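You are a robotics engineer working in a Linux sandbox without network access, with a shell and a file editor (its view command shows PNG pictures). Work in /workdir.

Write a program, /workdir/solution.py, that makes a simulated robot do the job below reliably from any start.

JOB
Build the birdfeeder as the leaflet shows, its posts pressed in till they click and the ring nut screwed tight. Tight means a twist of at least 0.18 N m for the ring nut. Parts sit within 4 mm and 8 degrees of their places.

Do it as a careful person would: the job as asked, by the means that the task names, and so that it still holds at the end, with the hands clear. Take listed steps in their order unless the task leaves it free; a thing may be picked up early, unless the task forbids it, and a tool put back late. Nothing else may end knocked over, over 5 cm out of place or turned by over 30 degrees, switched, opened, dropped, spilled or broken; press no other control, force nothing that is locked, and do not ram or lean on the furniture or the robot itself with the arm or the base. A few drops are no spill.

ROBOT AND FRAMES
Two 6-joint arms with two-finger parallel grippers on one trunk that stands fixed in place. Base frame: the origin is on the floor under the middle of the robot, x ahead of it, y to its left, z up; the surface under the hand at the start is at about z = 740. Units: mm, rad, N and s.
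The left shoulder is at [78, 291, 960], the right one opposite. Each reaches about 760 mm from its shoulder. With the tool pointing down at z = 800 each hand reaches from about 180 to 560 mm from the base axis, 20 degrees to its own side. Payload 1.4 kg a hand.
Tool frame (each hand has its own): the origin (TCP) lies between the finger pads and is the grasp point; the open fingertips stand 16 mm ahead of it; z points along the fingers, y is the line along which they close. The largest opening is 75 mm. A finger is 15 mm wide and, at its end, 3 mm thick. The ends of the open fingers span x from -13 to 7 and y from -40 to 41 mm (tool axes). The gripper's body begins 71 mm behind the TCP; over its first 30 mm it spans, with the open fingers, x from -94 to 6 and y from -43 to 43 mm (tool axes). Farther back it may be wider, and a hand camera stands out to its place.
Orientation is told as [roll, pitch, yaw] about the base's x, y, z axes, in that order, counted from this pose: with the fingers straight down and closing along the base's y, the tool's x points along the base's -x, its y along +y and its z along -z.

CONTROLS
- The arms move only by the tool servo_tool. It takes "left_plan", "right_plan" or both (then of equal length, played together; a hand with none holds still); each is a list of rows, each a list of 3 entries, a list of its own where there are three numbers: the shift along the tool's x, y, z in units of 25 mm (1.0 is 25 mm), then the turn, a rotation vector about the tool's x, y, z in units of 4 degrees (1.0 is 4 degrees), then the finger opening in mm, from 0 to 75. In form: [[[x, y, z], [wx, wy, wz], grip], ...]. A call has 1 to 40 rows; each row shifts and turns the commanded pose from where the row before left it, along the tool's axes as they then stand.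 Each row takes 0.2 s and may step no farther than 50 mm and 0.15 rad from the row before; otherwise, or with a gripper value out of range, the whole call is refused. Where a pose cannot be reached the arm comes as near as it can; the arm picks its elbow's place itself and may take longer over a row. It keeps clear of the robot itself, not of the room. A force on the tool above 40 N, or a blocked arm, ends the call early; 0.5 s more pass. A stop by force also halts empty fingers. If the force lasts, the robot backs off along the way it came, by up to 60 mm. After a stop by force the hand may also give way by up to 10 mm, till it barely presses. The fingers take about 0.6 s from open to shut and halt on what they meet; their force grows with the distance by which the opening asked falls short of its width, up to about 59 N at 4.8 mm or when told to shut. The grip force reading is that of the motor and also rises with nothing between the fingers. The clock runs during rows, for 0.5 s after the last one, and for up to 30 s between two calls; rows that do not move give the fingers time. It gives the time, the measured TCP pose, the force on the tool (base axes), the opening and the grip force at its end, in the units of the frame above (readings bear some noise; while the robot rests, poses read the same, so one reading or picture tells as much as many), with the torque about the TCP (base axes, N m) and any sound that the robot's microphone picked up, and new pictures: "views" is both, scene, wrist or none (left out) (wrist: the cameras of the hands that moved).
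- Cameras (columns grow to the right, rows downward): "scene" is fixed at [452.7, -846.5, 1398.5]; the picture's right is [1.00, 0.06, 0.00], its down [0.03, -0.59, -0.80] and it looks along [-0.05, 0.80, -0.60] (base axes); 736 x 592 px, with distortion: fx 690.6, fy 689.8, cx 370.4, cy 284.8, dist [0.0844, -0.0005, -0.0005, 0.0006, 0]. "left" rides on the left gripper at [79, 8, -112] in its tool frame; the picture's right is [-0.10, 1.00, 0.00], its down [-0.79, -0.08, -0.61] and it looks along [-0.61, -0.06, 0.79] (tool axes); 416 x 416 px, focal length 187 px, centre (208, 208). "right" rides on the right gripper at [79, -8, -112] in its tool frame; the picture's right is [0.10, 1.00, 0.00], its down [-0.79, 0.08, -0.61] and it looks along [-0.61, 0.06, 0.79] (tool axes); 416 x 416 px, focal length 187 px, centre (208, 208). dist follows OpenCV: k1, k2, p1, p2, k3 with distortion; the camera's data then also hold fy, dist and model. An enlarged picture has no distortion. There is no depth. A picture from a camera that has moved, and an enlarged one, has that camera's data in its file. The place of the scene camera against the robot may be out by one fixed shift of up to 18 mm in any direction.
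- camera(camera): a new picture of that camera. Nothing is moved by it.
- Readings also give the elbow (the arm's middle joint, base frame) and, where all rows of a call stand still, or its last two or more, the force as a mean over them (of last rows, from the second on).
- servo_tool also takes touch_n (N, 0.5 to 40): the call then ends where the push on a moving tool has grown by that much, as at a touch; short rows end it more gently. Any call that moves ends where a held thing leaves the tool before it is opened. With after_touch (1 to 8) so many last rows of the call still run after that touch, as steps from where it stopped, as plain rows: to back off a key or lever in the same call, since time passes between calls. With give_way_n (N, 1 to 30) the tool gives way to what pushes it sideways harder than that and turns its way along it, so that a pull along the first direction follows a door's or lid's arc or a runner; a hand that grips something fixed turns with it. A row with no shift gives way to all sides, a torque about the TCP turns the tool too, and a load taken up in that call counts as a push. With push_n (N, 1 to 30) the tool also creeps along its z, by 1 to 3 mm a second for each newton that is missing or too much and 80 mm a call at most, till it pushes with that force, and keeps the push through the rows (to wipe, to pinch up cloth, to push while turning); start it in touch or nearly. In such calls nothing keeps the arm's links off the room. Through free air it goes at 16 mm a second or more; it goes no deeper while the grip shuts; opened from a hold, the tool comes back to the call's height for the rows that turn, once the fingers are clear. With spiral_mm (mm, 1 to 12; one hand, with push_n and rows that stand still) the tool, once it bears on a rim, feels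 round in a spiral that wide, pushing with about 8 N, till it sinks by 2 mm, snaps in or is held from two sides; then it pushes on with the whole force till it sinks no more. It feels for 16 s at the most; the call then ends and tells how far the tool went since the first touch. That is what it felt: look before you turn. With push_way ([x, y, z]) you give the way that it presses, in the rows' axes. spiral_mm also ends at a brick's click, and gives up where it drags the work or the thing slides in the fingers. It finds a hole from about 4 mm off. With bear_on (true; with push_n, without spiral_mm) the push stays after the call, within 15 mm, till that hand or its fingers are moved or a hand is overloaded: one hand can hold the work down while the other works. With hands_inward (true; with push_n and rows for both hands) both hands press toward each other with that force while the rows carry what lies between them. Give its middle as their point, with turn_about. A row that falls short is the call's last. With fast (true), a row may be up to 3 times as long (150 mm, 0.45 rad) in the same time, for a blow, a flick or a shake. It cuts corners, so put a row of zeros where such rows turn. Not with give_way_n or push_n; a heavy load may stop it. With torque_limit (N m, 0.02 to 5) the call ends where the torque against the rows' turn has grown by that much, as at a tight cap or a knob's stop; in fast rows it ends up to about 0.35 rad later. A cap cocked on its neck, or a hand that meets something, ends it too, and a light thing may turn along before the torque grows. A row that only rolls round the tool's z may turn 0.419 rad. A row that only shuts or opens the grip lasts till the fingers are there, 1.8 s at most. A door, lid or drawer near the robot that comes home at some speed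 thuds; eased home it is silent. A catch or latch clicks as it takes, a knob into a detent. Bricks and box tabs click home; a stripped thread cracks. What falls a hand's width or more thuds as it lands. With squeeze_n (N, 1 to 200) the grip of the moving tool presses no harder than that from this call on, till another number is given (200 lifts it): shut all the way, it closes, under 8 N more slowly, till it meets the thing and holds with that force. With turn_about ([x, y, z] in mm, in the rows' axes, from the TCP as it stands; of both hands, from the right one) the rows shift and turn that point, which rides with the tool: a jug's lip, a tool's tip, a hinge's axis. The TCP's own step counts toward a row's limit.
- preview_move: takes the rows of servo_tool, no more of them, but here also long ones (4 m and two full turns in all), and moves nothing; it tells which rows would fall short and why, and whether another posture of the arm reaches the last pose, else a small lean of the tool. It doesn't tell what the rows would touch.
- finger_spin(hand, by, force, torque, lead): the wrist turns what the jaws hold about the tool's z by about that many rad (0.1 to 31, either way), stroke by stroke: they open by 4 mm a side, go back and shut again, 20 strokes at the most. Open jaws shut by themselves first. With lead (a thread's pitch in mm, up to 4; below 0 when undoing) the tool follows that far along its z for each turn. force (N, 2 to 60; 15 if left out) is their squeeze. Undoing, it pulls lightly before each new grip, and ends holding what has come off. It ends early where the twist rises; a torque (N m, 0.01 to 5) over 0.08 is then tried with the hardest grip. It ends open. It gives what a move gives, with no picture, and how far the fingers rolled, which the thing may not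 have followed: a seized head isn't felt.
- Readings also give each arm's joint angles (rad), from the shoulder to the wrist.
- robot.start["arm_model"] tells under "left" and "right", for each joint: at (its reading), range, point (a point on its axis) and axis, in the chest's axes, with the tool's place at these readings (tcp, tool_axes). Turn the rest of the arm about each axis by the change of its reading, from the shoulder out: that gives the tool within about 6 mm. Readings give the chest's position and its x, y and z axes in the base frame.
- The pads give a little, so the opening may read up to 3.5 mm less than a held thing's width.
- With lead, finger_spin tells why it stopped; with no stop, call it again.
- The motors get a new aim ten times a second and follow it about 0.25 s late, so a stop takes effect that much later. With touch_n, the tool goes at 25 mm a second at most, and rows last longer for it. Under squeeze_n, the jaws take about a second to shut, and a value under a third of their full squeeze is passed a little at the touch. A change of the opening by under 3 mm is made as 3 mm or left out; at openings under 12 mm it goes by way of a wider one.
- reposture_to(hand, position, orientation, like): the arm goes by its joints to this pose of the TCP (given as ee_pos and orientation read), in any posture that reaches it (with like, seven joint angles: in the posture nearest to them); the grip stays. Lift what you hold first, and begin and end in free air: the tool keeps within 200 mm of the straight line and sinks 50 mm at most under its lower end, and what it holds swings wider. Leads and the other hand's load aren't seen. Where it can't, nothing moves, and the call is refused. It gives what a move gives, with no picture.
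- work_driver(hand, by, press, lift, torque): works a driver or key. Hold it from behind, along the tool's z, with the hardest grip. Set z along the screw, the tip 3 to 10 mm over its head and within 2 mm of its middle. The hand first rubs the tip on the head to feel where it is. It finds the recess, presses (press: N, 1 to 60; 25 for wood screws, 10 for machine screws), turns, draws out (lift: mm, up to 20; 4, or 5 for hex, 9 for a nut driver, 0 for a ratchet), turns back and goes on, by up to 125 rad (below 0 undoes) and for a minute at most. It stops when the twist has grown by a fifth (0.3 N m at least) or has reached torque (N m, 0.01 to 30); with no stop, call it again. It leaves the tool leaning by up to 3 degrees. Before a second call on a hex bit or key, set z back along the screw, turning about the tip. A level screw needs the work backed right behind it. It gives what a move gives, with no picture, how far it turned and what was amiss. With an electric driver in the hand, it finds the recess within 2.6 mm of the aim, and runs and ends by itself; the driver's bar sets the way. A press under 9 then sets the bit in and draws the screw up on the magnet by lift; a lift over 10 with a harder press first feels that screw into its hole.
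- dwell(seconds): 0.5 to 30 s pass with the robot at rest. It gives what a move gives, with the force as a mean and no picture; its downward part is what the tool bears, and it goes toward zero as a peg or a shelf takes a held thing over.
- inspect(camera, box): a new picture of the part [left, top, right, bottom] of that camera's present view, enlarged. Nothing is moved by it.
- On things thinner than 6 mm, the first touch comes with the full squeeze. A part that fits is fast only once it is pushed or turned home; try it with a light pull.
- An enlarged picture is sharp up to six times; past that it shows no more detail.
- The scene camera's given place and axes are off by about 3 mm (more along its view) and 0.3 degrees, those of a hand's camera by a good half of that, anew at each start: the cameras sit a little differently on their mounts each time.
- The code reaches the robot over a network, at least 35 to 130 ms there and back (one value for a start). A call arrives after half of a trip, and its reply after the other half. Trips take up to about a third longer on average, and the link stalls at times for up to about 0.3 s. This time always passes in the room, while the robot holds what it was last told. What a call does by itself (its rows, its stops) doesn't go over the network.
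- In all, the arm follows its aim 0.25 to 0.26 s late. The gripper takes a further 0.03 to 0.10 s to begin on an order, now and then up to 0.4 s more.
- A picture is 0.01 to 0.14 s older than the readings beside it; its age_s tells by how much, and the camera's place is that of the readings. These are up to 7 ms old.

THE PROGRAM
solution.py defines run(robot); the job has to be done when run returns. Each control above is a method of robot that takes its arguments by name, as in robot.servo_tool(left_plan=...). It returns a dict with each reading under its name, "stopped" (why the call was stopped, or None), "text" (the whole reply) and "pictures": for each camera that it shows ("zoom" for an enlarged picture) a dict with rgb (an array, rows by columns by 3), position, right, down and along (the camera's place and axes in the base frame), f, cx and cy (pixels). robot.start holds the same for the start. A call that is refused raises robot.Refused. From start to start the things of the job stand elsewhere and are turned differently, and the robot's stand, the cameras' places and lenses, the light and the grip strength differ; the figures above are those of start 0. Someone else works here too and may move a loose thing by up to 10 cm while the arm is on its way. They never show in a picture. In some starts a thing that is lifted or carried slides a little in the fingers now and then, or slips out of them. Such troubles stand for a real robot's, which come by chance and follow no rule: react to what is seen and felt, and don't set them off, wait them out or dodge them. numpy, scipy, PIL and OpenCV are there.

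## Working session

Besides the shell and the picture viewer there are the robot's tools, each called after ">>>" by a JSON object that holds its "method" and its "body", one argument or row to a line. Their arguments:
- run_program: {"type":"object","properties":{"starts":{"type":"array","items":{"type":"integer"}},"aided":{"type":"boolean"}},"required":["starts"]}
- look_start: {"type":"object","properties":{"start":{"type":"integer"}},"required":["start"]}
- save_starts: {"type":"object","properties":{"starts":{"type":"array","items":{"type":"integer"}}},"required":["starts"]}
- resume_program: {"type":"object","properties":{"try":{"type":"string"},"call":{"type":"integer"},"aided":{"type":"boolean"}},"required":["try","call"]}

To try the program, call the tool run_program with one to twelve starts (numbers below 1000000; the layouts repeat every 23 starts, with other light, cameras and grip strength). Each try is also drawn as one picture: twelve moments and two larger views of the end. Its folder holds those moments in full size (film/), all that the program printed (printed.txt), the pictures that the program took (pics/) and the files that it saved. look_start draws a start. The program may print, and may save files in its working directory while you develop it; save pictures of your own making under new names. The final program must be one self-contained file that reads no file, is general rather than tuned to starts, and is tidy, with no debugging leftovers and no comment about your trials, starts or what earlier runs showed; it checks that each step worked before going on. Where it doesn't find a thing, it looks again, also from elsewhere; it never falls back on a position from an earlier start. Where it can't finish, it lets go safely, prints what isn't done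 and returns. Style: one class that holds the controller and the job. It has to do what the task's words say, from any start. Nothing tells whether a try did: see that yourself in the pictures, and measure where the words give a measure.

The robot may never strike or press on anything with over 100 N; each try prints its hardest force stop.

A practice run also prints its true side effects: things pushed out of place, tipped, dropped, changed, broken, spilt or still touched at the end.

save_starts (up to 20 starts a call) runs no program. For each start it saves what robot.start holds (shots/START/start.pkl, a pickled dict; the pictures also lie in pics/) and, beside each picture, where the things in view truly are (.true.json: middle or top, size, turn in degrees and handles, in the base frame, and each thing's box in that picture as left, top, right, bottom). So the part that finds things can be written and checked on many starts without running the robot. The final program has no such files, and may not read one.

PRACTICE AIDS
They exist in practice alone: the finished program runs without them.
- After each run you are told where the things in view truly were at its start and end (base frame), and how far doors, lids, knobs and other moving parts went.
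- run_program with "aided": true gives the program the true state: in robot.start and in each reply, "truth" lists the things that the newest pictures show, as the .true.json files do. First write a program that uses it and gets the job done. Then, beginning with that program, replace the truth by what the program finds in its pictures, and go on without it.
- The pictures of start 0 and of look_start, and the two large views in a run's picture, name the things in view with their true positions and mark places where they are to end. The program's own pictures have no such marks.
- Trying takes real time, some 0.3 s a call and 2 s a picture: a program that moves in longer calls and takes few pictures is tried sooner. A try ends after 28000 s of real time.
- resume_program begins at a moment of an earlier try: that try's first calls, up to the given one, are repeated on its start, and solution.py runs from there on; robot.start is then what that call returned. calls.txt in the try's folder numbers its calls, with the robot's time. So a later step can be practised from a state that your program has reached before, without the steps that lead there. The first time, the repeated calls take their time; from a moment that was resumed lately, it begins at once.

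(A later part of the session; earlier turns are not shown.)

```bash
cd /workdir && ls && wc -l src/*.py dev/*.py && cat src/a_geom.py
```

```text
__pycache__
build.sh
dev
feas.sh
mont.py
mv.py
pics
resume.txt
runs
shots
sl.sh
solution.py
src
start0
sv.py
   186 src/a_geom.py
   250 src/b_models.py
   304 src/c_vision.py
   177 src/d_plan.py
   346 src/e_class.py
   192 src/f_job.py
    22 dev/feas.py
    17 dev/k0.py
    42 dev/kin.py
    77 dev/lib0.py
    87 dev/models.py
   101 dev/off.py
   109 dev/tail.py
   152 dev/vis.py
    21 dev/x_body.py
    29 dev/x_collect.py
    13 dev/x_hyst.py
    21 dev/x_ins.py
    17 dev/x_job.py
    18 dev/x_peck.py
     7 dev/x_post.py
    17 dev/x_stiff.py
     7 dev/x_survey.py
  2212 total
"""Builds the birdfeeder with two soft arms, guided by the cameras on the hands.

Poses are 4 x 4 matrices (or stacks of them) in mm. A part's own frame has its origin in the
middle of its foot and its z pointing up, as the part stands in the finished feeder.
"""
from itertools import product
from types import SimpleNamespace as Record

import cv2
import numpy as np
from numpy import cos, pi, radians, sin
from numpy.linalg import inv, norm
from scipy.ndimage import binary_fill_holes
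from scipy.optimize import least_squares
from scipy.sparse.csgraph import dijkstra
from scipy.spatial.distance import cdist
from scipy.spatial.transform import Rotation

TABLE = 740.0


# ---------------------------------------------------------------- poses

def shift(x=0.0, y=0.0, z=0.0):
    x, y, z = np.broadcast_arrays(x, y, z)
    out = np.tile(np.eye(4), x.shape + (1, 1))
    out[..., :3, 3] = np.stack([x, y, z], -1)
    return out


def about(axis, angle):
    out = np.tile(np.eye(4), np.shape(angle) + (1, 1))
    i, j = (axis + 1) % 3, (axis + 2) % 3
    out[..., i, i] = out[..., j, j] = cos(angle)
    out[..., j, i], out[..., i, j] = sin(angle), -sin(angle)
    return out


def pose(position=(0, 0, 0), rotvec=(0, 0, 0)):
    out = np.eye(4)
    out[:3, :3], out[:3, 3] = cv2.Rodrigues(np.array(rotvec, float))[0], position
    return out


def turn_of(frame):
    return Rotation.from_matrix(frame[..., :3, :3]).as_rotvec()


def carry(frame, points):
    return np.asarray(points, float) @ frame[..., :3, :3].swapaxes(-1, -2) + (
        frame[..., None, :3, 3] if frame.ndim > 2 else frame[:3, 3])


def nudged(frame, step, pivot):
    """The frame shifted by step[:3] and turned about the pivot by step[3:], in the outer axes."""
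    return pose(pivot + step[:3], step[3:]) @ shift(*-pivot) @ frame


def gap(start, end):
    """The step that nudges one frame, about its origin, onto the other."""
    return np.r_[end[:3, 3] - start[:3, 3], turn_of(end @ inv(start))]


def yaw_of(frame):
    return np.arctan2(frame[1, 0], frame[0, 0])


def unit(vectors):
    return vectors / np.maximum(norm(vectors, axis=-1, keepdims=True), 1e-9)


def pointing(yaw, tilt):
    """The tool with its fingers swung up from straight down by tilt, toward the heading yaw."""
    return about(2, yaw) @ about(1, pi - tilt)


def read_pose(reply, hand):
    turn = Rotation.from_euler('xyz', reply[hand + '_orientation'])
    return pose(reply[hand + '_ee_pos'], turn.as_rotvec()) @ about(1, pi)


def camera_pose(picture):
    axes = Rotation.from_matrix(np.array([picture[key] for key in ('right', 'down', 'along')]).T)
    return pose(picture['position'], axes.as_rotvec())


# ---------------------------------------------------------------- arms

LOW = np.array([-2.583, -1.536, 0.4, -1.536, 0.035, -2.059])
HIGH = np.array([3.019, 2.059, 3.054, 1.536, 3.107, 2.059])
WRIST = np.array([-44, 0, -166.3])
UPPER_ARM, FOREARM, FOREARM_ANGLE = 264, np.hypot(245, 60), np.arctan2(60, 245)
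LEVERS = np.array([650, 650, 480, 280, 210, 150])
SOFTNESS = np.array([3.5, 2.7, 2.7, 50, 45, 45]) * 1e-6


def arm_model(side, values=np.zeros(14)):
    """An arm's errors: how far its root is shifted and leans, its joints' offsets, and their sag."""
    root = shift(60, 300 * side, 960) @ pose(values[:3], (*radians(values[3:5]), 0))
    return Record(side=side, root=root, offsets=radians(values[5:11]), sag=radians(values[11:14]))


def bending(model, joints):
    """How far the joints truly stand from their readings."""
    upper, fore, hand = np.moveaxis(np.cumsum(joints[..., 1:4], -1), -1, 0)
    at_wrist = 1.7 * sin(hand) - 0.4 * cos(hand)
    at_elbow = at_wrist + 4.4 * sin(fore) - 1.1 * cos(fore)
    out = np.zeros_like(joints) + model.offsets
    out[..., 1:4] += model.sag * np.stack([at_elbow + 7.9 * sin(upper), at_elbow, at_wrist], -1)
    return out


def links(model, joints):
    """Frames of the upper arm, forearm, wrist and tool for these joint readings."""
    side, q = model.side, np.moveaxis(joints + bending(model, joints), -1, 0)
    upper = model.root @ about(2, -side * q[0]) @ shift(20) @ about(1, q[1])
    fore = upper @ shift(z=UPPER_ARM) @ about(1, q[2] - pi / 2)
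    wrist = fore @ shift(245, 0, 60) @ about(1, q[3] - pi / 2)
    tool = (wrist @ shift(z=-74) @ about(0, side * (q[4] - pi / 2)) @ about(2, side * q[5])
            @ about(1, pi) @ shift(*-WRIST))
    return upper, fore, wrist, tool


def joints_for(model, tool):
    """Joint readings for tool poses; the elbow comes out straight where they are too far off."""
    side, tool = model.side, inv(model.root) @ tool
    x, y, z = np.moveaxis((tool @ shift(*WRIST))[..., :3, 3], -1, 0)
    heading = np.arctan2(y, x)
    m = about(2, -heading) @ tool @ about(1, pi)
    pitch = np.arctan2(m[..., 0, 2], m[..., 2, 2])
    out, up = np.hypot(x, y) - 20 + 74 * sin(pitch), z + 74 * cos(pitch)
    bend = np.arccos(np.clip((out ** 2 + up ** 2 - UPPER_ARM ** 2 - FOREARM ** 2)
                             / (2 * UPPER_ARM * FOREARM), -1, 1))
    shoulder = np.arctan2(out, up) - np.arctan2(FOREARM * sin(bend), UPPER_ARM + FOREARM * cos(bend))
    elbow = bend + FOREARM_ANGLE
    true = np.stack([-side * heading, shoulder, elbow, pitch + pi - shoulder - elbow,
                     pi / 2 - side * np.arcsin(np.clip(m[..., 1, 2], -1, 1)),
                     side * np.arctan2(m[..., 1, 0], m[..., 1, 1])], -1)
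    return true - bending(model, true - bending(model, true))


def winding(model, joints, point, force):
    """How far past these readings the soft joints must be aimed to exert the force at a point."""
    local = carry(inv(links(model, joints)[3]), [point])
    levers = (carry(links(model, joints + 1e-4 * np.eye(6))[3], local)[:, 0] - point) / 1e-4
    return SOFTNESS * (levers @ force)


def leeway(joints):
    return np.minimum(joints - LOW, HIGH - joints).min(-1)


def balls_along(start, end, radius, pitch):
    """Rows of x, y, z and radius."""
    count = int(np.ceil(norm(np.subtract(end, start)) / pitch)) + 1
    return np.c_[np.linspace(start, end, count), np.full(count, radius)]


FINGER = np.vstack([
    balls_along((back + r, r, z), (7 - r, r, z), r, max(5, 1.5 * r))
    for z, back, r in ((14.5, -7, 1.5), (10, -11, 2), (4, -16, 2.7), (-3, -22, 3.4), (-11, -29, 4.3),
                       (-20, -37, 6), (-31, -48, 8.5), (-44, -66, 11), (-55, -94, 12))])
PALM = np.vstack([balls_along((-85, y, -74), (-5, y, -74), 14, 16) for y in (-34, -17, 0, 17, 34)]
                 + [balls_along((-44, 0, -105), (-44, 0, -165), 33, 20),
                    balls_along((-80, 0, -100), (-80, 0, -100), 20, 20),
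                    balls_along((-10, 0, -122), (70, 0, -122), 11, 10)])
ARM = (balls_along((0, 0, 170), (0, 0, 264), 55, 50),
       np.vstack([balls_along((0, 0, 0), (60, 0, 60), 58, 45), balls_along((100, 0, 60), (245, 0, 60), 46, 36)]),
       np.vstack([balls_along((45, 0, -74), (75, 0, -74), 48, 30), balls_along((0, 0, 0), (30, 0, -35), 44, 30)]))


def hand_balls(side, opening):
    finger = FINGER + (0, opening / 2, 0, 0)
    return np.vstack([finger, finger * (1, -1, 1, 1), PALM, [(86, 8 * side, -121, 21)]])


def placed_balls(frames, balls):
    radii = np.broadcast_to(balls[:, 3:], frames.shape[:-2] + (len(balls), 1))
    return np.concatenate([carry(frames, balls[:, :3]), radii], -1)


def arm_balls(model, joints, tool_balls):
    return np.concatenate([placed_balls(frames, balls) for frames, balls
                           in zip(links(model, joints), ARM + (tool_balls,))], -2)
```

```bash
cd /workdir && cat src/b_models.py
```

```text
# ---------------------------------------------------------------- shapes

SIGNS = (-1, 1)
CORNERS = list(product(SIGNS, SIGNS))


def line(start, end, count, radius=0.0, core=0.0):
    """Samples of a sharp edge or, given a radius, of a bar that is rounded about a square core."""
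    start, end = np.array(start, float), np.array(end, float)
    return [('edges', (*point, *unit(end - start), radius, core))
            for point in np.linspace(start, end, count + 2)[1:-1]]


def circle(x, y, z, r, count):
    return [('edges', (x + r * cos(a), y + r * sin(a), z, -sin(a), cos(a), 0, 0, 0))
            for a in np.arange(count) * 2 * pi / count]


def square(x, y, z, half, count):
    return sum((line((x - half, y + k * half, z), (x + half, y + k * half, z), count)
                + line((x + k * half, y - half, z), (x + k * half, y + half, z), count)
                for k in SIGNS), [])


def risers(x, y, foot, top, half_x, half_y, count):
    return sum((line((x + i * half_x, y + j * half_y, foot), (x + i * half_x, y + j * half_y, top), count)
                for i, j in CORNERS), [])


def block(x, y, foot, top, half_x, half_y):
    return [('blocks', (x, y, (foot + top) / 2, half_x, half_y, (top - foot) / 2))]


def lathe(x, y, foot, top, foot_r, top_r, count=0):
    """A solid of revolution, with so many samples on each side of its outline."""
    slope = (top_r - foot_r) / (top - foot)
    return [('lathes', (x, y, foot, top, foot_r, slope))] + [
        ('flanks', (x, y, z, foot_r + slope * (z - foot), slope, k))
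        for z in np.linspace(foot, top, count + 2)[1:-1] for k in SIGNS]


def shape_of(*pieces):
    """Collects edges for fitting pictures and solids for hiding and for collisions."""
    rows = sum(pieces, [])
    shape = Record(**{name: np.array([row for kind, row in rows if kind == name], float).reshape(-1, width)
                      for name, width in (('edges', 8), ('flanks', 6), ('blocks', 6), ('lathes', 6))})
    bounds = [(b[:3], b[3:]) for b in shape.blocks]
    for x, y, foot, top, r, slope in shape.lathes:
        r = max(r, r + slope * (top - foot))
        bounds.append((np.array([x, y, (foot + top) / 2]), np.array([r, r, (top - foot) / 2])))
    shape.low = np.min([middle - half for middle, half in bounds], 0)
    shape.high = np.max([middle + half for middle, half in bounds], 0)
    shape.middle = (shape.low + shape.high) / 2
    return shape


def joined(shape, *others):
    """One shape made of this one and of others, given as (shape, pose), that stand square on it."""
    pieces = []
    for part, where in ((shape, np.eye(4)),) + others:
        turn = where[:3, :3]
        pieces += [('edges', (*carry(where, e[:3]), *turn @ e[3:6], *e[6:])) for e in part.edges]
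        pieces += [('flanks', (*carry(where, f[:3]), *f[3:])) for f in part.flanks]
        pieces += [('blocks', (*carry(where, b[:3]), *np.abs(turn) @ b[3:])) for b in part.blocks]
        pieces += [('lathes', (*carry(where, c[:3]), c[3] + where[2, 3], *c[4:])) for c in part.lathes]
    return shape_of(pieces)


def hulls(shape):
    """Corner points of each of the shape's solids."""
    angles = np.arange(12) * pi / 6
    return [b[:3] + b[3:] * list(product(SIGNS, repeat=3)) for b in shape.blocks] + [
        np.vstack([np.c_[x + radius * cos(angles), y + radius * sin(angles), np.full(12, z)]
                   for z, radius in ((foot, r), (top, r + slope * (top - foot)))])
        for x, y, foot, top, r, slope in shape.lathes]


def balls_of(shape):
    """Balls that cover the shape, for when it is carried."""
    pitch = np.clip(np.prod(np.sort(shape.high - shape.low)[1:]) ** 0.5 / 7, 9, 24)
    counts = np.ceil((shape.high - shape.low) / pitch).astype(int)
    cell = (shape.high - shape.low) / counts
    points = shape.low + cell * (np.indices(counts).reshape(3, -1).T + 0.5)
    points = points[distance(shape, points) < 0.45 * pitch]
    return np.c_[points, np.full(len(points), 0.6 * cell.max())]


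def distance(shape, points):
    """Signed distance from points in the shape's frame to its solids."""
    def outside(parts):
        return norm(np.maximum(parts, 0), axis=-1) + np.minimum(parts.max(-1), 0)

    p = points[:, None]
    x, y, foot, top, r, slope = shape.lathes.T
    wall = (np.hypot(p[..., 0] - x, p[..., 1] - y) - r
            - slope * (np.clip(p[..., 2], foot, top) - foot)) / np.hypot(1, slope)
    ends = np.maximum(foot - p[..., 2], p[..., 2] - top)
    return np.c_[outside(np.abs(p - shape.blocks[:, :3]) - shape.blocks[:, 3:]),
                 outside(np.stack([wall, ends], -1))].min(1)


FLOOR, RIM, SOCKET_TOP, RING_TOP, ROD_TOP = 8.5, 24.0, 21.9, 16.1, 222.0
POST_SHOULDER, POST_TOP, PANE_TOP = 125.7, 136.0, 108.0


def base_shape():
    pieces = [square(0, 0, RIM, 115, 36), square(0, 0, RIM, 99, 30), square(0, 0, 0.8, 115, 12),
              risers(0, 0, 0, RIM, 115, 115, 4), block(0, 0, 0, FLOOR, 115, 115),
              lathe(0, 0, FLOOR, 180, 2.95, 2.95, 28), lathe(0, 0, 180, ROD_TOP, 2.95, 2.95, 24),
              circle(0, 0, ROD_TOP, 2.7, 8)]
    for k in SIGNS:
        pieces += [block(107 * k, 0, 0, RIM, 8, 115), block(0, 107 * k, 0, RIM, 115, 8),
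                   circle(79 * k, -79, RING_TOP, 21.4, 24), circle(79 * k, -79, RING_TOP, 18.4, 24),
                   circle(79 * k, -79, FLOOR, 21.4, 12), lathe(79 * k, -79, FLOOR, RING_TOP, 21.4, 21.4)]
    for i, j in CORNERS:
        x, y = 45 * i, 45 * j
        pieces += [square(x, y, SOCKET_TOP, 13.4, 7), square(x, y, SOCKET_TOP, 9.4, 5),
                   square(x, y, FLOOR, 13.4, 4), risers(x, y, FLOOR, SOCKET_TOP, 13.4, 13.4, 3),
                   block(x, y, 0, SOCKET_TOP, 13.4, 13.4),
                   circle(35 * i, 107 * j, RIM, 3.3, 8), circle(107 * j, 35 * i, RIM, 3.3, 8)]
    return shape_of(*pieces)


def post_shape(half=8.9, groove=2.16):
    pieces = [risers(0, 0, 1, POST_SHOULDER, half, half, 24), square(0, 0, 0, half, 5),
              risers(0, 0, 15, POST_SHOULDER, groove, half, 14),
              risers(0, 0, 15, POST_SHOULDER, half, groove, 14), block(0, 0, 0, POST_SHOULDER, half, half),
              lathe(0, 0, POST_SHOULDER, POST_TOP, 5, 5, 3), circle(0, 0, POST_TOP, 4.5, 16)]
    for i, j in CORNERS:
        corner = (i * half, j * half, POST_SHOULDER)
        pieces += [line((i * groove, j * half, POST_SHOULDER), corner, 3),
                   line((i * half, j * groove, POST_SHOULDER), corner, 3)]
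    return shape_of(*pieces)


def pane_shape(half=39.5, thick=1.45):
    return shape_of(block(0, 0, 0, PANE_TOP, half, thick), risers(0, 0, 0, PANE_TOP, half, thick, 22),
                    *(line((-half, k * thick, z), (half, k * thick, z), 18)
                      for k in SIGNS for z in (0, PANE_TOP)))


def perch_shape(half=52, thick=6, edge=4.5, bar=37, leg=3.0):
    core, end = thick - edge, half - thick
    pieces = [block(0, 0, bar - thick, bar + thick, end, core), block(0, 0, bar - core, bar + core, end, thick),
              block(0, 0, bar - 4.3, bar + 4.3, half - 2, 4.3), line((-end, 0, bar), (end, 0, bar), 30, edge, core)]
    for k in SIGNS:
        pieces += [lathe(35 * k, 0, 0, bar - thick, leg, leg, 9), circle(35 * k, 0, 0, leg, 10),
                   line((k * end, -core, bar), (k * end, core, bar), 3, edge, core),
                   line((k * end, 0, bar - core), (k * end, 0, bar + core), 3, edge, core)]
    return shape_of(*pieces)


def frame_shape(outer=59, inner=30.1, top=12):
    middle, half = (outer + inner) / 2, (outer - inner) / 2
    return shape_of(risers(0, 0, 0, top, outer, outer, 3),
                    *(square(0, 0, z, outer, 24) + square(0, 0, z, inner, 12) for z in (0.3, top)),
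                    *(block(k * middle, 0, 0, top, half, outer) + block(0, k * middle, 0, top, outer, half)
                      for k in SIGNS),
                    *(circle(45 * i, 45 * j, top, 5.5, 14) for i, j in CORNERS))


def roof_shape(half=85, brim=3, eaves=8, knob=14.5, neck=46, top=66):
    steps = [(z, half + (knob - half) * (z - eaves) / (neck - eaves)) for z in (eaves, 20, 33)]
    return shape_of(square(0, 0, brim, half, 30), square(0, 0, eaves, half, 30),
                    *(block(0, 0, brim, z, a, a) for z, a in steps), lathe(0, 0, eaves, neck, half, knob),
                    lathe(0, 0, neck, top, knob, knob, 8), circle(0, 0, top, knob, 30),
                    circle(0, 0, top, 3.5, 16), circle(0, 0, neck, knob, 12))


def cup_shape(foot=16.1, rim=20, inner=17.9, top=25.9):
    return shape_of(circle(0, 0, top, rim, 40), circle(0, 0, top, inner, 30), circle(0, 0, 0, foot, 30),
                    lathe(0, 0, 0, top, foot, rim, 8))


def nut_shape(barrel=8.7, length=13.8, eye=27.8, ring=11.3, wire=3.1):
    pieces = [lathe(0, 0, 0, length, barrel, barrel, 9), lathe(0, 0, length, length + 3, barrel, barrel - 3, 1),
              circle(0, 0, 0, barrel, 28), circle(0, 0, length, barrel, 12), circle(0, 0, 0, 3, 10)]
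    for a in np.arange(32) * pi / 16:
        x, z = ring * cos(a), eye + ring * sin(a)
        pieces += [[('edges', (x, 0, z, -sin(a), 0, cos(a), wire, 0))]]
    for a in np.arange(12) * pi / 6:
        z = eye + ring * sin(a)
        pieces += [block(ring * cos(a), 0, z - 2, z + 2, 2, wire - 0.5)]
    return shape_of(*pieces)


def rack_shape(near=-233, far=26, half=135, top=18):
    corners = [(near, -half), (far, -half), (far, half), (near, half)]
    return shape_of(block((near + far) / 2, 0, 0, top, (far - near) / 2, half),
                    *(circle(x, y, top, 3.3, 6) for x in (-211, -161) for y in (-105, -35, 35, 105)),
                    *(line((*corners[k - 1], z), (*corners[k], z), 30) for k in range(4) for z in (0.5, top)))


def fingers_shape(opening):
    pieces = [block(-44, 0, -86, -62, 50, 46)]
    for k in SIGNS:
        tip, heel, root, crest, knee, top = ((x, k * (opening / 2 + y), z) for x, y, z in (
            (5.7, 0.2, 14.6), (-7.3, 0.2, 14.6), (-44.4, 2, -28.1),
            (5.7, 2.9, 13.6), (5.6, 7.6, -12.1), (5.6, 23.7, -50.1)))
        pieces += [line(tip, heel, 6), line(heel, root, 20), line(crest, knee, 14), line(knee, top, 20),
                   line(tip, (*crest[:2], tip[2]), 3)]
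    return shape_of(*pieces)


SHAPES = {
    'base': base_shape(), 'rack': rack_shape(), 'post': post_shape(), 'pane': pane_shape(),
    'perch': perch_shape(), 'frame': frame_shape(), 'roof': roof_shape(), 'nut': nut_shape(), 'cup': cup_shape(),
    'cone': shape_of(circle(0, 0, 0, 30, 40), circle(0, 0, 2.85, 30, 40), circle(0, 0, 42, 9, 24),
                     circle(0, 0, 42, 3.66, 16), lathe(0, 0, 0, 2.85, 30, 30),
                     lathe(0, 0, 2.85, 26, 30, 9, 10), lathe(0, 0, 26, 42, 9, 9, 8)),
    'washer': shape_of(circle(0, 0, 5, 13, 40), circle(0, 0, 0, 13, 40), circle(0, 0, 5, 3.54, 20),
                       lathe(0, 0, 0, 5, 13, 13, 2)),
}
CHEST = shape_of(block(0, 0, 770, 872, 180, 470), *(lathe(60, 300 * k, 850, 1000, 75, 75) for k in SIGNS))
UNSEEN = {'base': shape_of(block(560, 0, TABLE, TABLE + ROD_TOP, 280, 280)),
          'rack': shape_of(block(550, 0, TABLE, TABLE + POST_TOP, 300, 700))}
RACK_PLACES = {'post': [shift(0, y, 4) for y in (105, 35, -35, -105)],
               'pane': [shift(x, y, 4) @ about(2, pi / 2) for x in (-109, -57) for y in (62, -62)]}



FULL_RACK = joined(SHAPES['rack'], *((SHAPES[kind], place) for kind in RACK_PLACES for place in RACK_PLACES[kind]))

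COUNTS = {'base': 1, 'rack': 1, 'roof': 1, 'frame': 1, 'cone': 1, 'cup': 2, 'perch': 4, 'washer': 1, 'nut': 1}
SOLIDS = {kind: hulls(shape) for kind, shape in SHAPES.items()}
SOLIDS['perch'] = SOLIDS['perch'][:3]
SOLIDS['rack'] = hulls(FULL_RACK)[1:]


def yaws(span, pitch):
    return about(2, radians(np.arange(0, span, pitch)))


def attitudes(kind):
    """The ways in which a loose thing may rest on the table, each with the turns that differ."""
    if kind == 'nut':
        rests = [shift(z=z) @ about(0, lean) @ about(2, roll) @ shift(z=-18) for z, lean, roll
                 in ((8.7, pi / 2, -0.5), (8.7, pi / 2, 0), (8.7, pi / 2, 0.5), (12.4, 1.36, pi / 2))]
        return [yaws(360, 15) @ rest for rest in rests] + [yaws(180, 30)]
    if kind == 'perch':
        return [yaws(180, 10)] + [yaws(180, 10) @ shift(z=6) @ about(0, 1.49 * k) @ shift(z=-37) for k in SIGNS]
    if kind == 'rack':
        return [about(2, radians(np.arange(-30, 31, 6)))]
    return [yaws(90, 9) if kind in ('base', 'roof', 'frame') else yaws(1, 1)]


def within_reach(point):
    return 150 < point[0] < 800 and abs(point[1]) < 650
```

```bash
cd /workdir && cat src/d_plan.py
```

```text
# ---------------------------------------------------------------- planning

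HOVER = 50
PAD = np.array(list(product(np.linspace(-6, 7, 14), np.linspace(-6, 16, 23))))
ROUND = radians(np.arange(0, 360, 15))
TILTS = radians([-25, -12, 0, 12, 24, 35, 45, 55, 65, 78, 90])


def pinch(point, headings, width, depth, cost=0.0, lean=0.0):
    """Ways to close the fingers on a point of a part, along lines with these headings."""
    return [Record(point=np.array(point, float), width=width, depth=depth, cost=cost,
                   across=np.array([cos(a) * cos(lean), sin(a) * cos(lean), sin(lean)])) for a in headings]


def kind_of(pinches, turns, mouth, clear=0.0, drop=0.0, throat=4.0):
    """How a part is held, and the turns that leave it alike. Heights above its seat: where it meets
    its guide, where it is clear of the feeder, and from where it may slide home by itself."""
    return Record(pinches=sum(pinches, []), turns=about(2, np.array(turns)), mouth=mouth,
                  clear=max(clear, mouth), drop=drop, inside=mouth - throat)


QUARTERS, HALVES, ACROSS = ROUND[::6], ROUND[::12], ROUND[6::12]
SEAT = Record(cone=FLOOR, post=FLOOR, pane=FLOOR + 15, cup=FLOOR, perch=FLOOR, frame=FLOOR + POST_SHOULDER,
              roof=FLOOR + POST_SHOULDER + 9, washer=FLOOR + POST_SHOULDER + 75,
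              nut=FLOOR + POST_SHOULDER + 80)
KINDS = {
    'cone': kind_of([pinch((0, 0, 34.5), ROUND, 18, 7)], ROUND, ROD_TOP - SEAT.cone, drop=130),
    'post': kind_of([pinch((0, 0, 112), QUARTERS, 18, 13), pinch((0, 0, 131.3), ROUND, 10, 4.6, 3)],
                    QUARTERS, SOCKET_TOP - SEAT.post),
    'pane': kind_of([pinch((x, 0, 96), ACROSS, 3, 12, abs(x) / 20) for x in (-28, -14, 0, 14, 28)]
                    + [pinch((x, 0, z), ACROSS, 3, 12, 3) for x in (-28, 28) for z in (66, 81)], HALVES,
                    FLOOR + POST_TOP - SEAT.pane, drop=70, throat=14.5),
    'cup': kind_of([pinch((0, 0, 25), ROUND, 39, 5)], ROUND, RING_TOP - SEAT.cup, RIM - SEAT.cup),
    'perch': kind_of([pinch((x, 0, 37), ACROSS, 12, 8, abs(x) / 20 + 12 * abs(sin(2 * lean)), lean)
                      for x in (-40, -20, 0, 20, 40) for lean in radians([0, 20, -20, 35, -35])],
                     HALVES, RIM - SEAT.perch),
    'frame': kind_of([pinch((44.5 * cos(a) - x * sin(a), 44.5 * sin(a) + x * cos(a), 6), HALVES + a, 29, 5,
                            abs(x) / 10) for a in QUARTERS for x in (-14, 0, 14)],
                     QUARTERS, POST_TOP - POST_SHOULDER, ROD_TOP - SEAT.frame),
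    'roof': kind_of([pinch((0, 0, 56.5), ROUND, 29, 9)], QUARTERS, ROD_TOP - SEAT.roof - 3),
    'washer': kind_of([pinch((0, 0, 2.5), ROUND, 26, 2.5)], ROUND, ROD_TOP - SEAT.washer),
}


def seats(kind):
    """Where the parts of a kind belong, in the base's frame."""
    places = {'post': [about(2, a) @ shift(45, 45) for a in QUARTERS],
              'pane': [about(2, a) @ shift(0, 45) for a in QUARTERS],
              'perch': [about(2, a) @ shift(0, 107) for a in QUARTERS],
              'cup': [shift(79 * k, -79) for k in SIGNS]}.get(kind, [np.eye(4)])
    return [place @ shift(z=getattr(SEAT, kind)) for place in places]


def grips_on(kind, where, floor):
    """Tool poses for taking a part that lies at where, with the fingertips kept above the floor."""
    tools, widths, costs = [], [], []
    for way in KINDS[kind].pinches:
        point, across = carry(where, way.point), where[:3, :3] @ way.across
        if abs(across[2]) > 0.65:
            continue
        depth = min(way.depth, point[2] - floor - 0.8)
        level = about(2, np.arctan2(-across[0], across[1])) @ about(0, np.arcsin(across[2]))
        frames = about(1, pi - TILTS)
        ahead, up = (frames[:, k, (0, 2)] @ PAD.T for k in (0, 2))
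        lowest = up.min(1)
        touching = up <= lowest[:, None] + depth + way.depth
        middle = (ahead * touching).sum(1) / touching.sum(1)
        tools += list(shift(*point) @ level @ shift(-middle, 0, -lowest - depth) @ frames)
        widths += [way.width] * len(TILTS)
        costs += list(way.cost + np.abs(TILTS - 0.15) * 2)
    return np.array(tools).reshape(-1, 4, 4), np.array(widths), np.array(costs)


def clearance(balls, obstacles, enough=30.0):
    """For each set of balls, how near it comes to the table or to a (shape, pose) obstacle."""
    points, radii = balls[..., :3].reshape(-1, 3), balls[..., 3].ravel()
    room = np.minimum(points[:, 2] - radii - TABLE + np.where(radii < 5, 10, 0), enough)
    for shape, where in obstacles:
        reach = np.abs(where[:3, :3]) @ (shape.high - shape.low) / 2 + enough
        near = np.arange(len(points))
        for axis, middle in zip((1, 0, 2), carry(where, shape.middle)[[1, 0, 2]]):
            near = near[np.abs(points[near, axis] - middle) < reach[axis] + radii[near]]
        if len(near):
            room[near] = np.minimum(room[near], distance(shape, carry(inv(where), points[near])) - radii[near])
    return room.reshape(balls.shape[:-1]).min(-1)


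def merit(model, tools, openings, obstacles, enough=7.0):
    """How well the arm can stand at tool poses: up to enough, and -inf where it can't."""
    rows = np.c_[tools.reshape(-1, 16), np.broadcast_to(openings, tools.shape[:-2]).ravel()]
    joints = joints_for(model, tools.reshape(-1, 4, 4))
    spare, out = leeway(joints), np.full(len(rows), -np.inf)
    usable = np.flatnonzero(spare > 0.09)
    _, first, same = np.unique(np.round(rows[usable] @ np.sqrt(np.arange(2, 19)), 5),
                               return_index=True, return_inverse=True)
    first = usable[first]
    for opening in np.unique(rows[first, 16]):
        chosen = first[rows[first, 16] == opening]
        for part in np.array_split(chosen, len(chosen) // 300 + 1):
            out[part] = clearance(arm_balls(model, joints[part], hand_balls(model.side, opening)), obstacles, enough)
    out[usable] = out[first][same]
    out = np.where(out > 1, out - 16 * np.maximum(0.3 - spare, 0), -np.inf)
    return out.reshape(tools.shape[:-2])


def pick_options(model, kind, where, floor, obstacles, lift):
    """Grips (the tool in the part's frame) that the arm can reach and lift, with their merits."""
    tools, widths, costs = grips_on(kind, where, floor)
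    openings = np.minimum(widths + 12, 75)
    value = merit(model, tools, openings, obstacles + [(SHAPES[kind], where)], 4) + 3
    for height in np.linspace(0, lift, 4):
        good = np.isfinite(value)
        value[good] = np.minimum(value[good], merit(model, shift(z=height) @ tools[good], openings[good], obstacles))
    good = np.isfinite(value)
    return inv(where) @ tools[good], widths[good], (value - costs)[good]


def place_options(model, grips, widths, goals, obstacles, hover, drop):
    """For each grip and goal, the merit of coming down from hover, and the height to let go at."""
    tools = goals[None] @ grips[:, None]
    openings = np.broadcast_to(widths[:, None] + 7.0, tools.shape[:2])
    value = np.full(tools.shape[:2], np.inf)
    best, release = -value, np.zeros_like(value)
    heights = np.linspace(hover, 0, int(hover // 14) + 2)
    for height in heights:
        good = value > -np.inf
        value[good] = np.minimum(value[good], merit(model, shift(z=height) @ tools[good], openings[good], obstacles))
        if height <= drop:
            better = value - height / 10 > best
            best[better], release[better] = value[better] - height / 10, height
    return best, release


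def route(model, start, goal, tool_balls, obstacles, random):
    """Corner points of a way through the joints' space that keeps clear of things, or None."""
    def room(joints):
        return clearance(arm_balls(model, joints, tool_balls), obstacles, 16)

    ends = np.array([start, goal])
    at_ends = room(ends)

    def clear(joints):
        away = norm((joints[:, None] - ends) * LEVERS, axis=2)
        return room(joints) >= np.minimum((at_ends - 1 + 0.12 * away).min(1), 15)

    def passable(a, b):
        return clear(np.linspace(a, b, int(norm((b - a) * LEVERS) / 9) + 2)).all()

    if passable(start, goal):
        return ends
    tools = links(model, ends)[3]
    nodes = [ends] + [joints_for(model, away) for step in (25, 60, 110, 170)
                      for away in (shift(z=step) @ tools, tools @ shift(z=-step))]
    for spread in (60, 100, 150):
        between = start + np.outer(random.uniform(-0.2, 1.2, 120).clip(0, 1), goal - start)
        nodes.append(between + random.normal(size=(120, 6)) * spread / np.maximum(LEVERS, 300) - (0, 0.2, 0.1, 0, 0, 0))
        points = np.vstack(nodes)[2:].clip(LOW + 0.09, HIGH - 0.09)
        points = np.vstack([ends, points[clear(points)]])
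        cost = norm((points[:, None] - points) * LEVERS, axis=2) + 20
        proven = set()
        for _ in range(250):
            before = dijkstra(cost, indices=1, return_predecessors=True)[1]
            way = [0]
            while way[-1] > 1 or way == [0]:
                way.append(before[way[-1]])
            if way[-1] < 0:
                break
            for edge in zip(way, way[1:]):
                if edge not in proven and not passable(*points[list(edge)]):
                    cost[edge] = cost[edge[::-1]] = 0
                    break
                proven.add(edge)
            else:
                return points[way]
    return None
```

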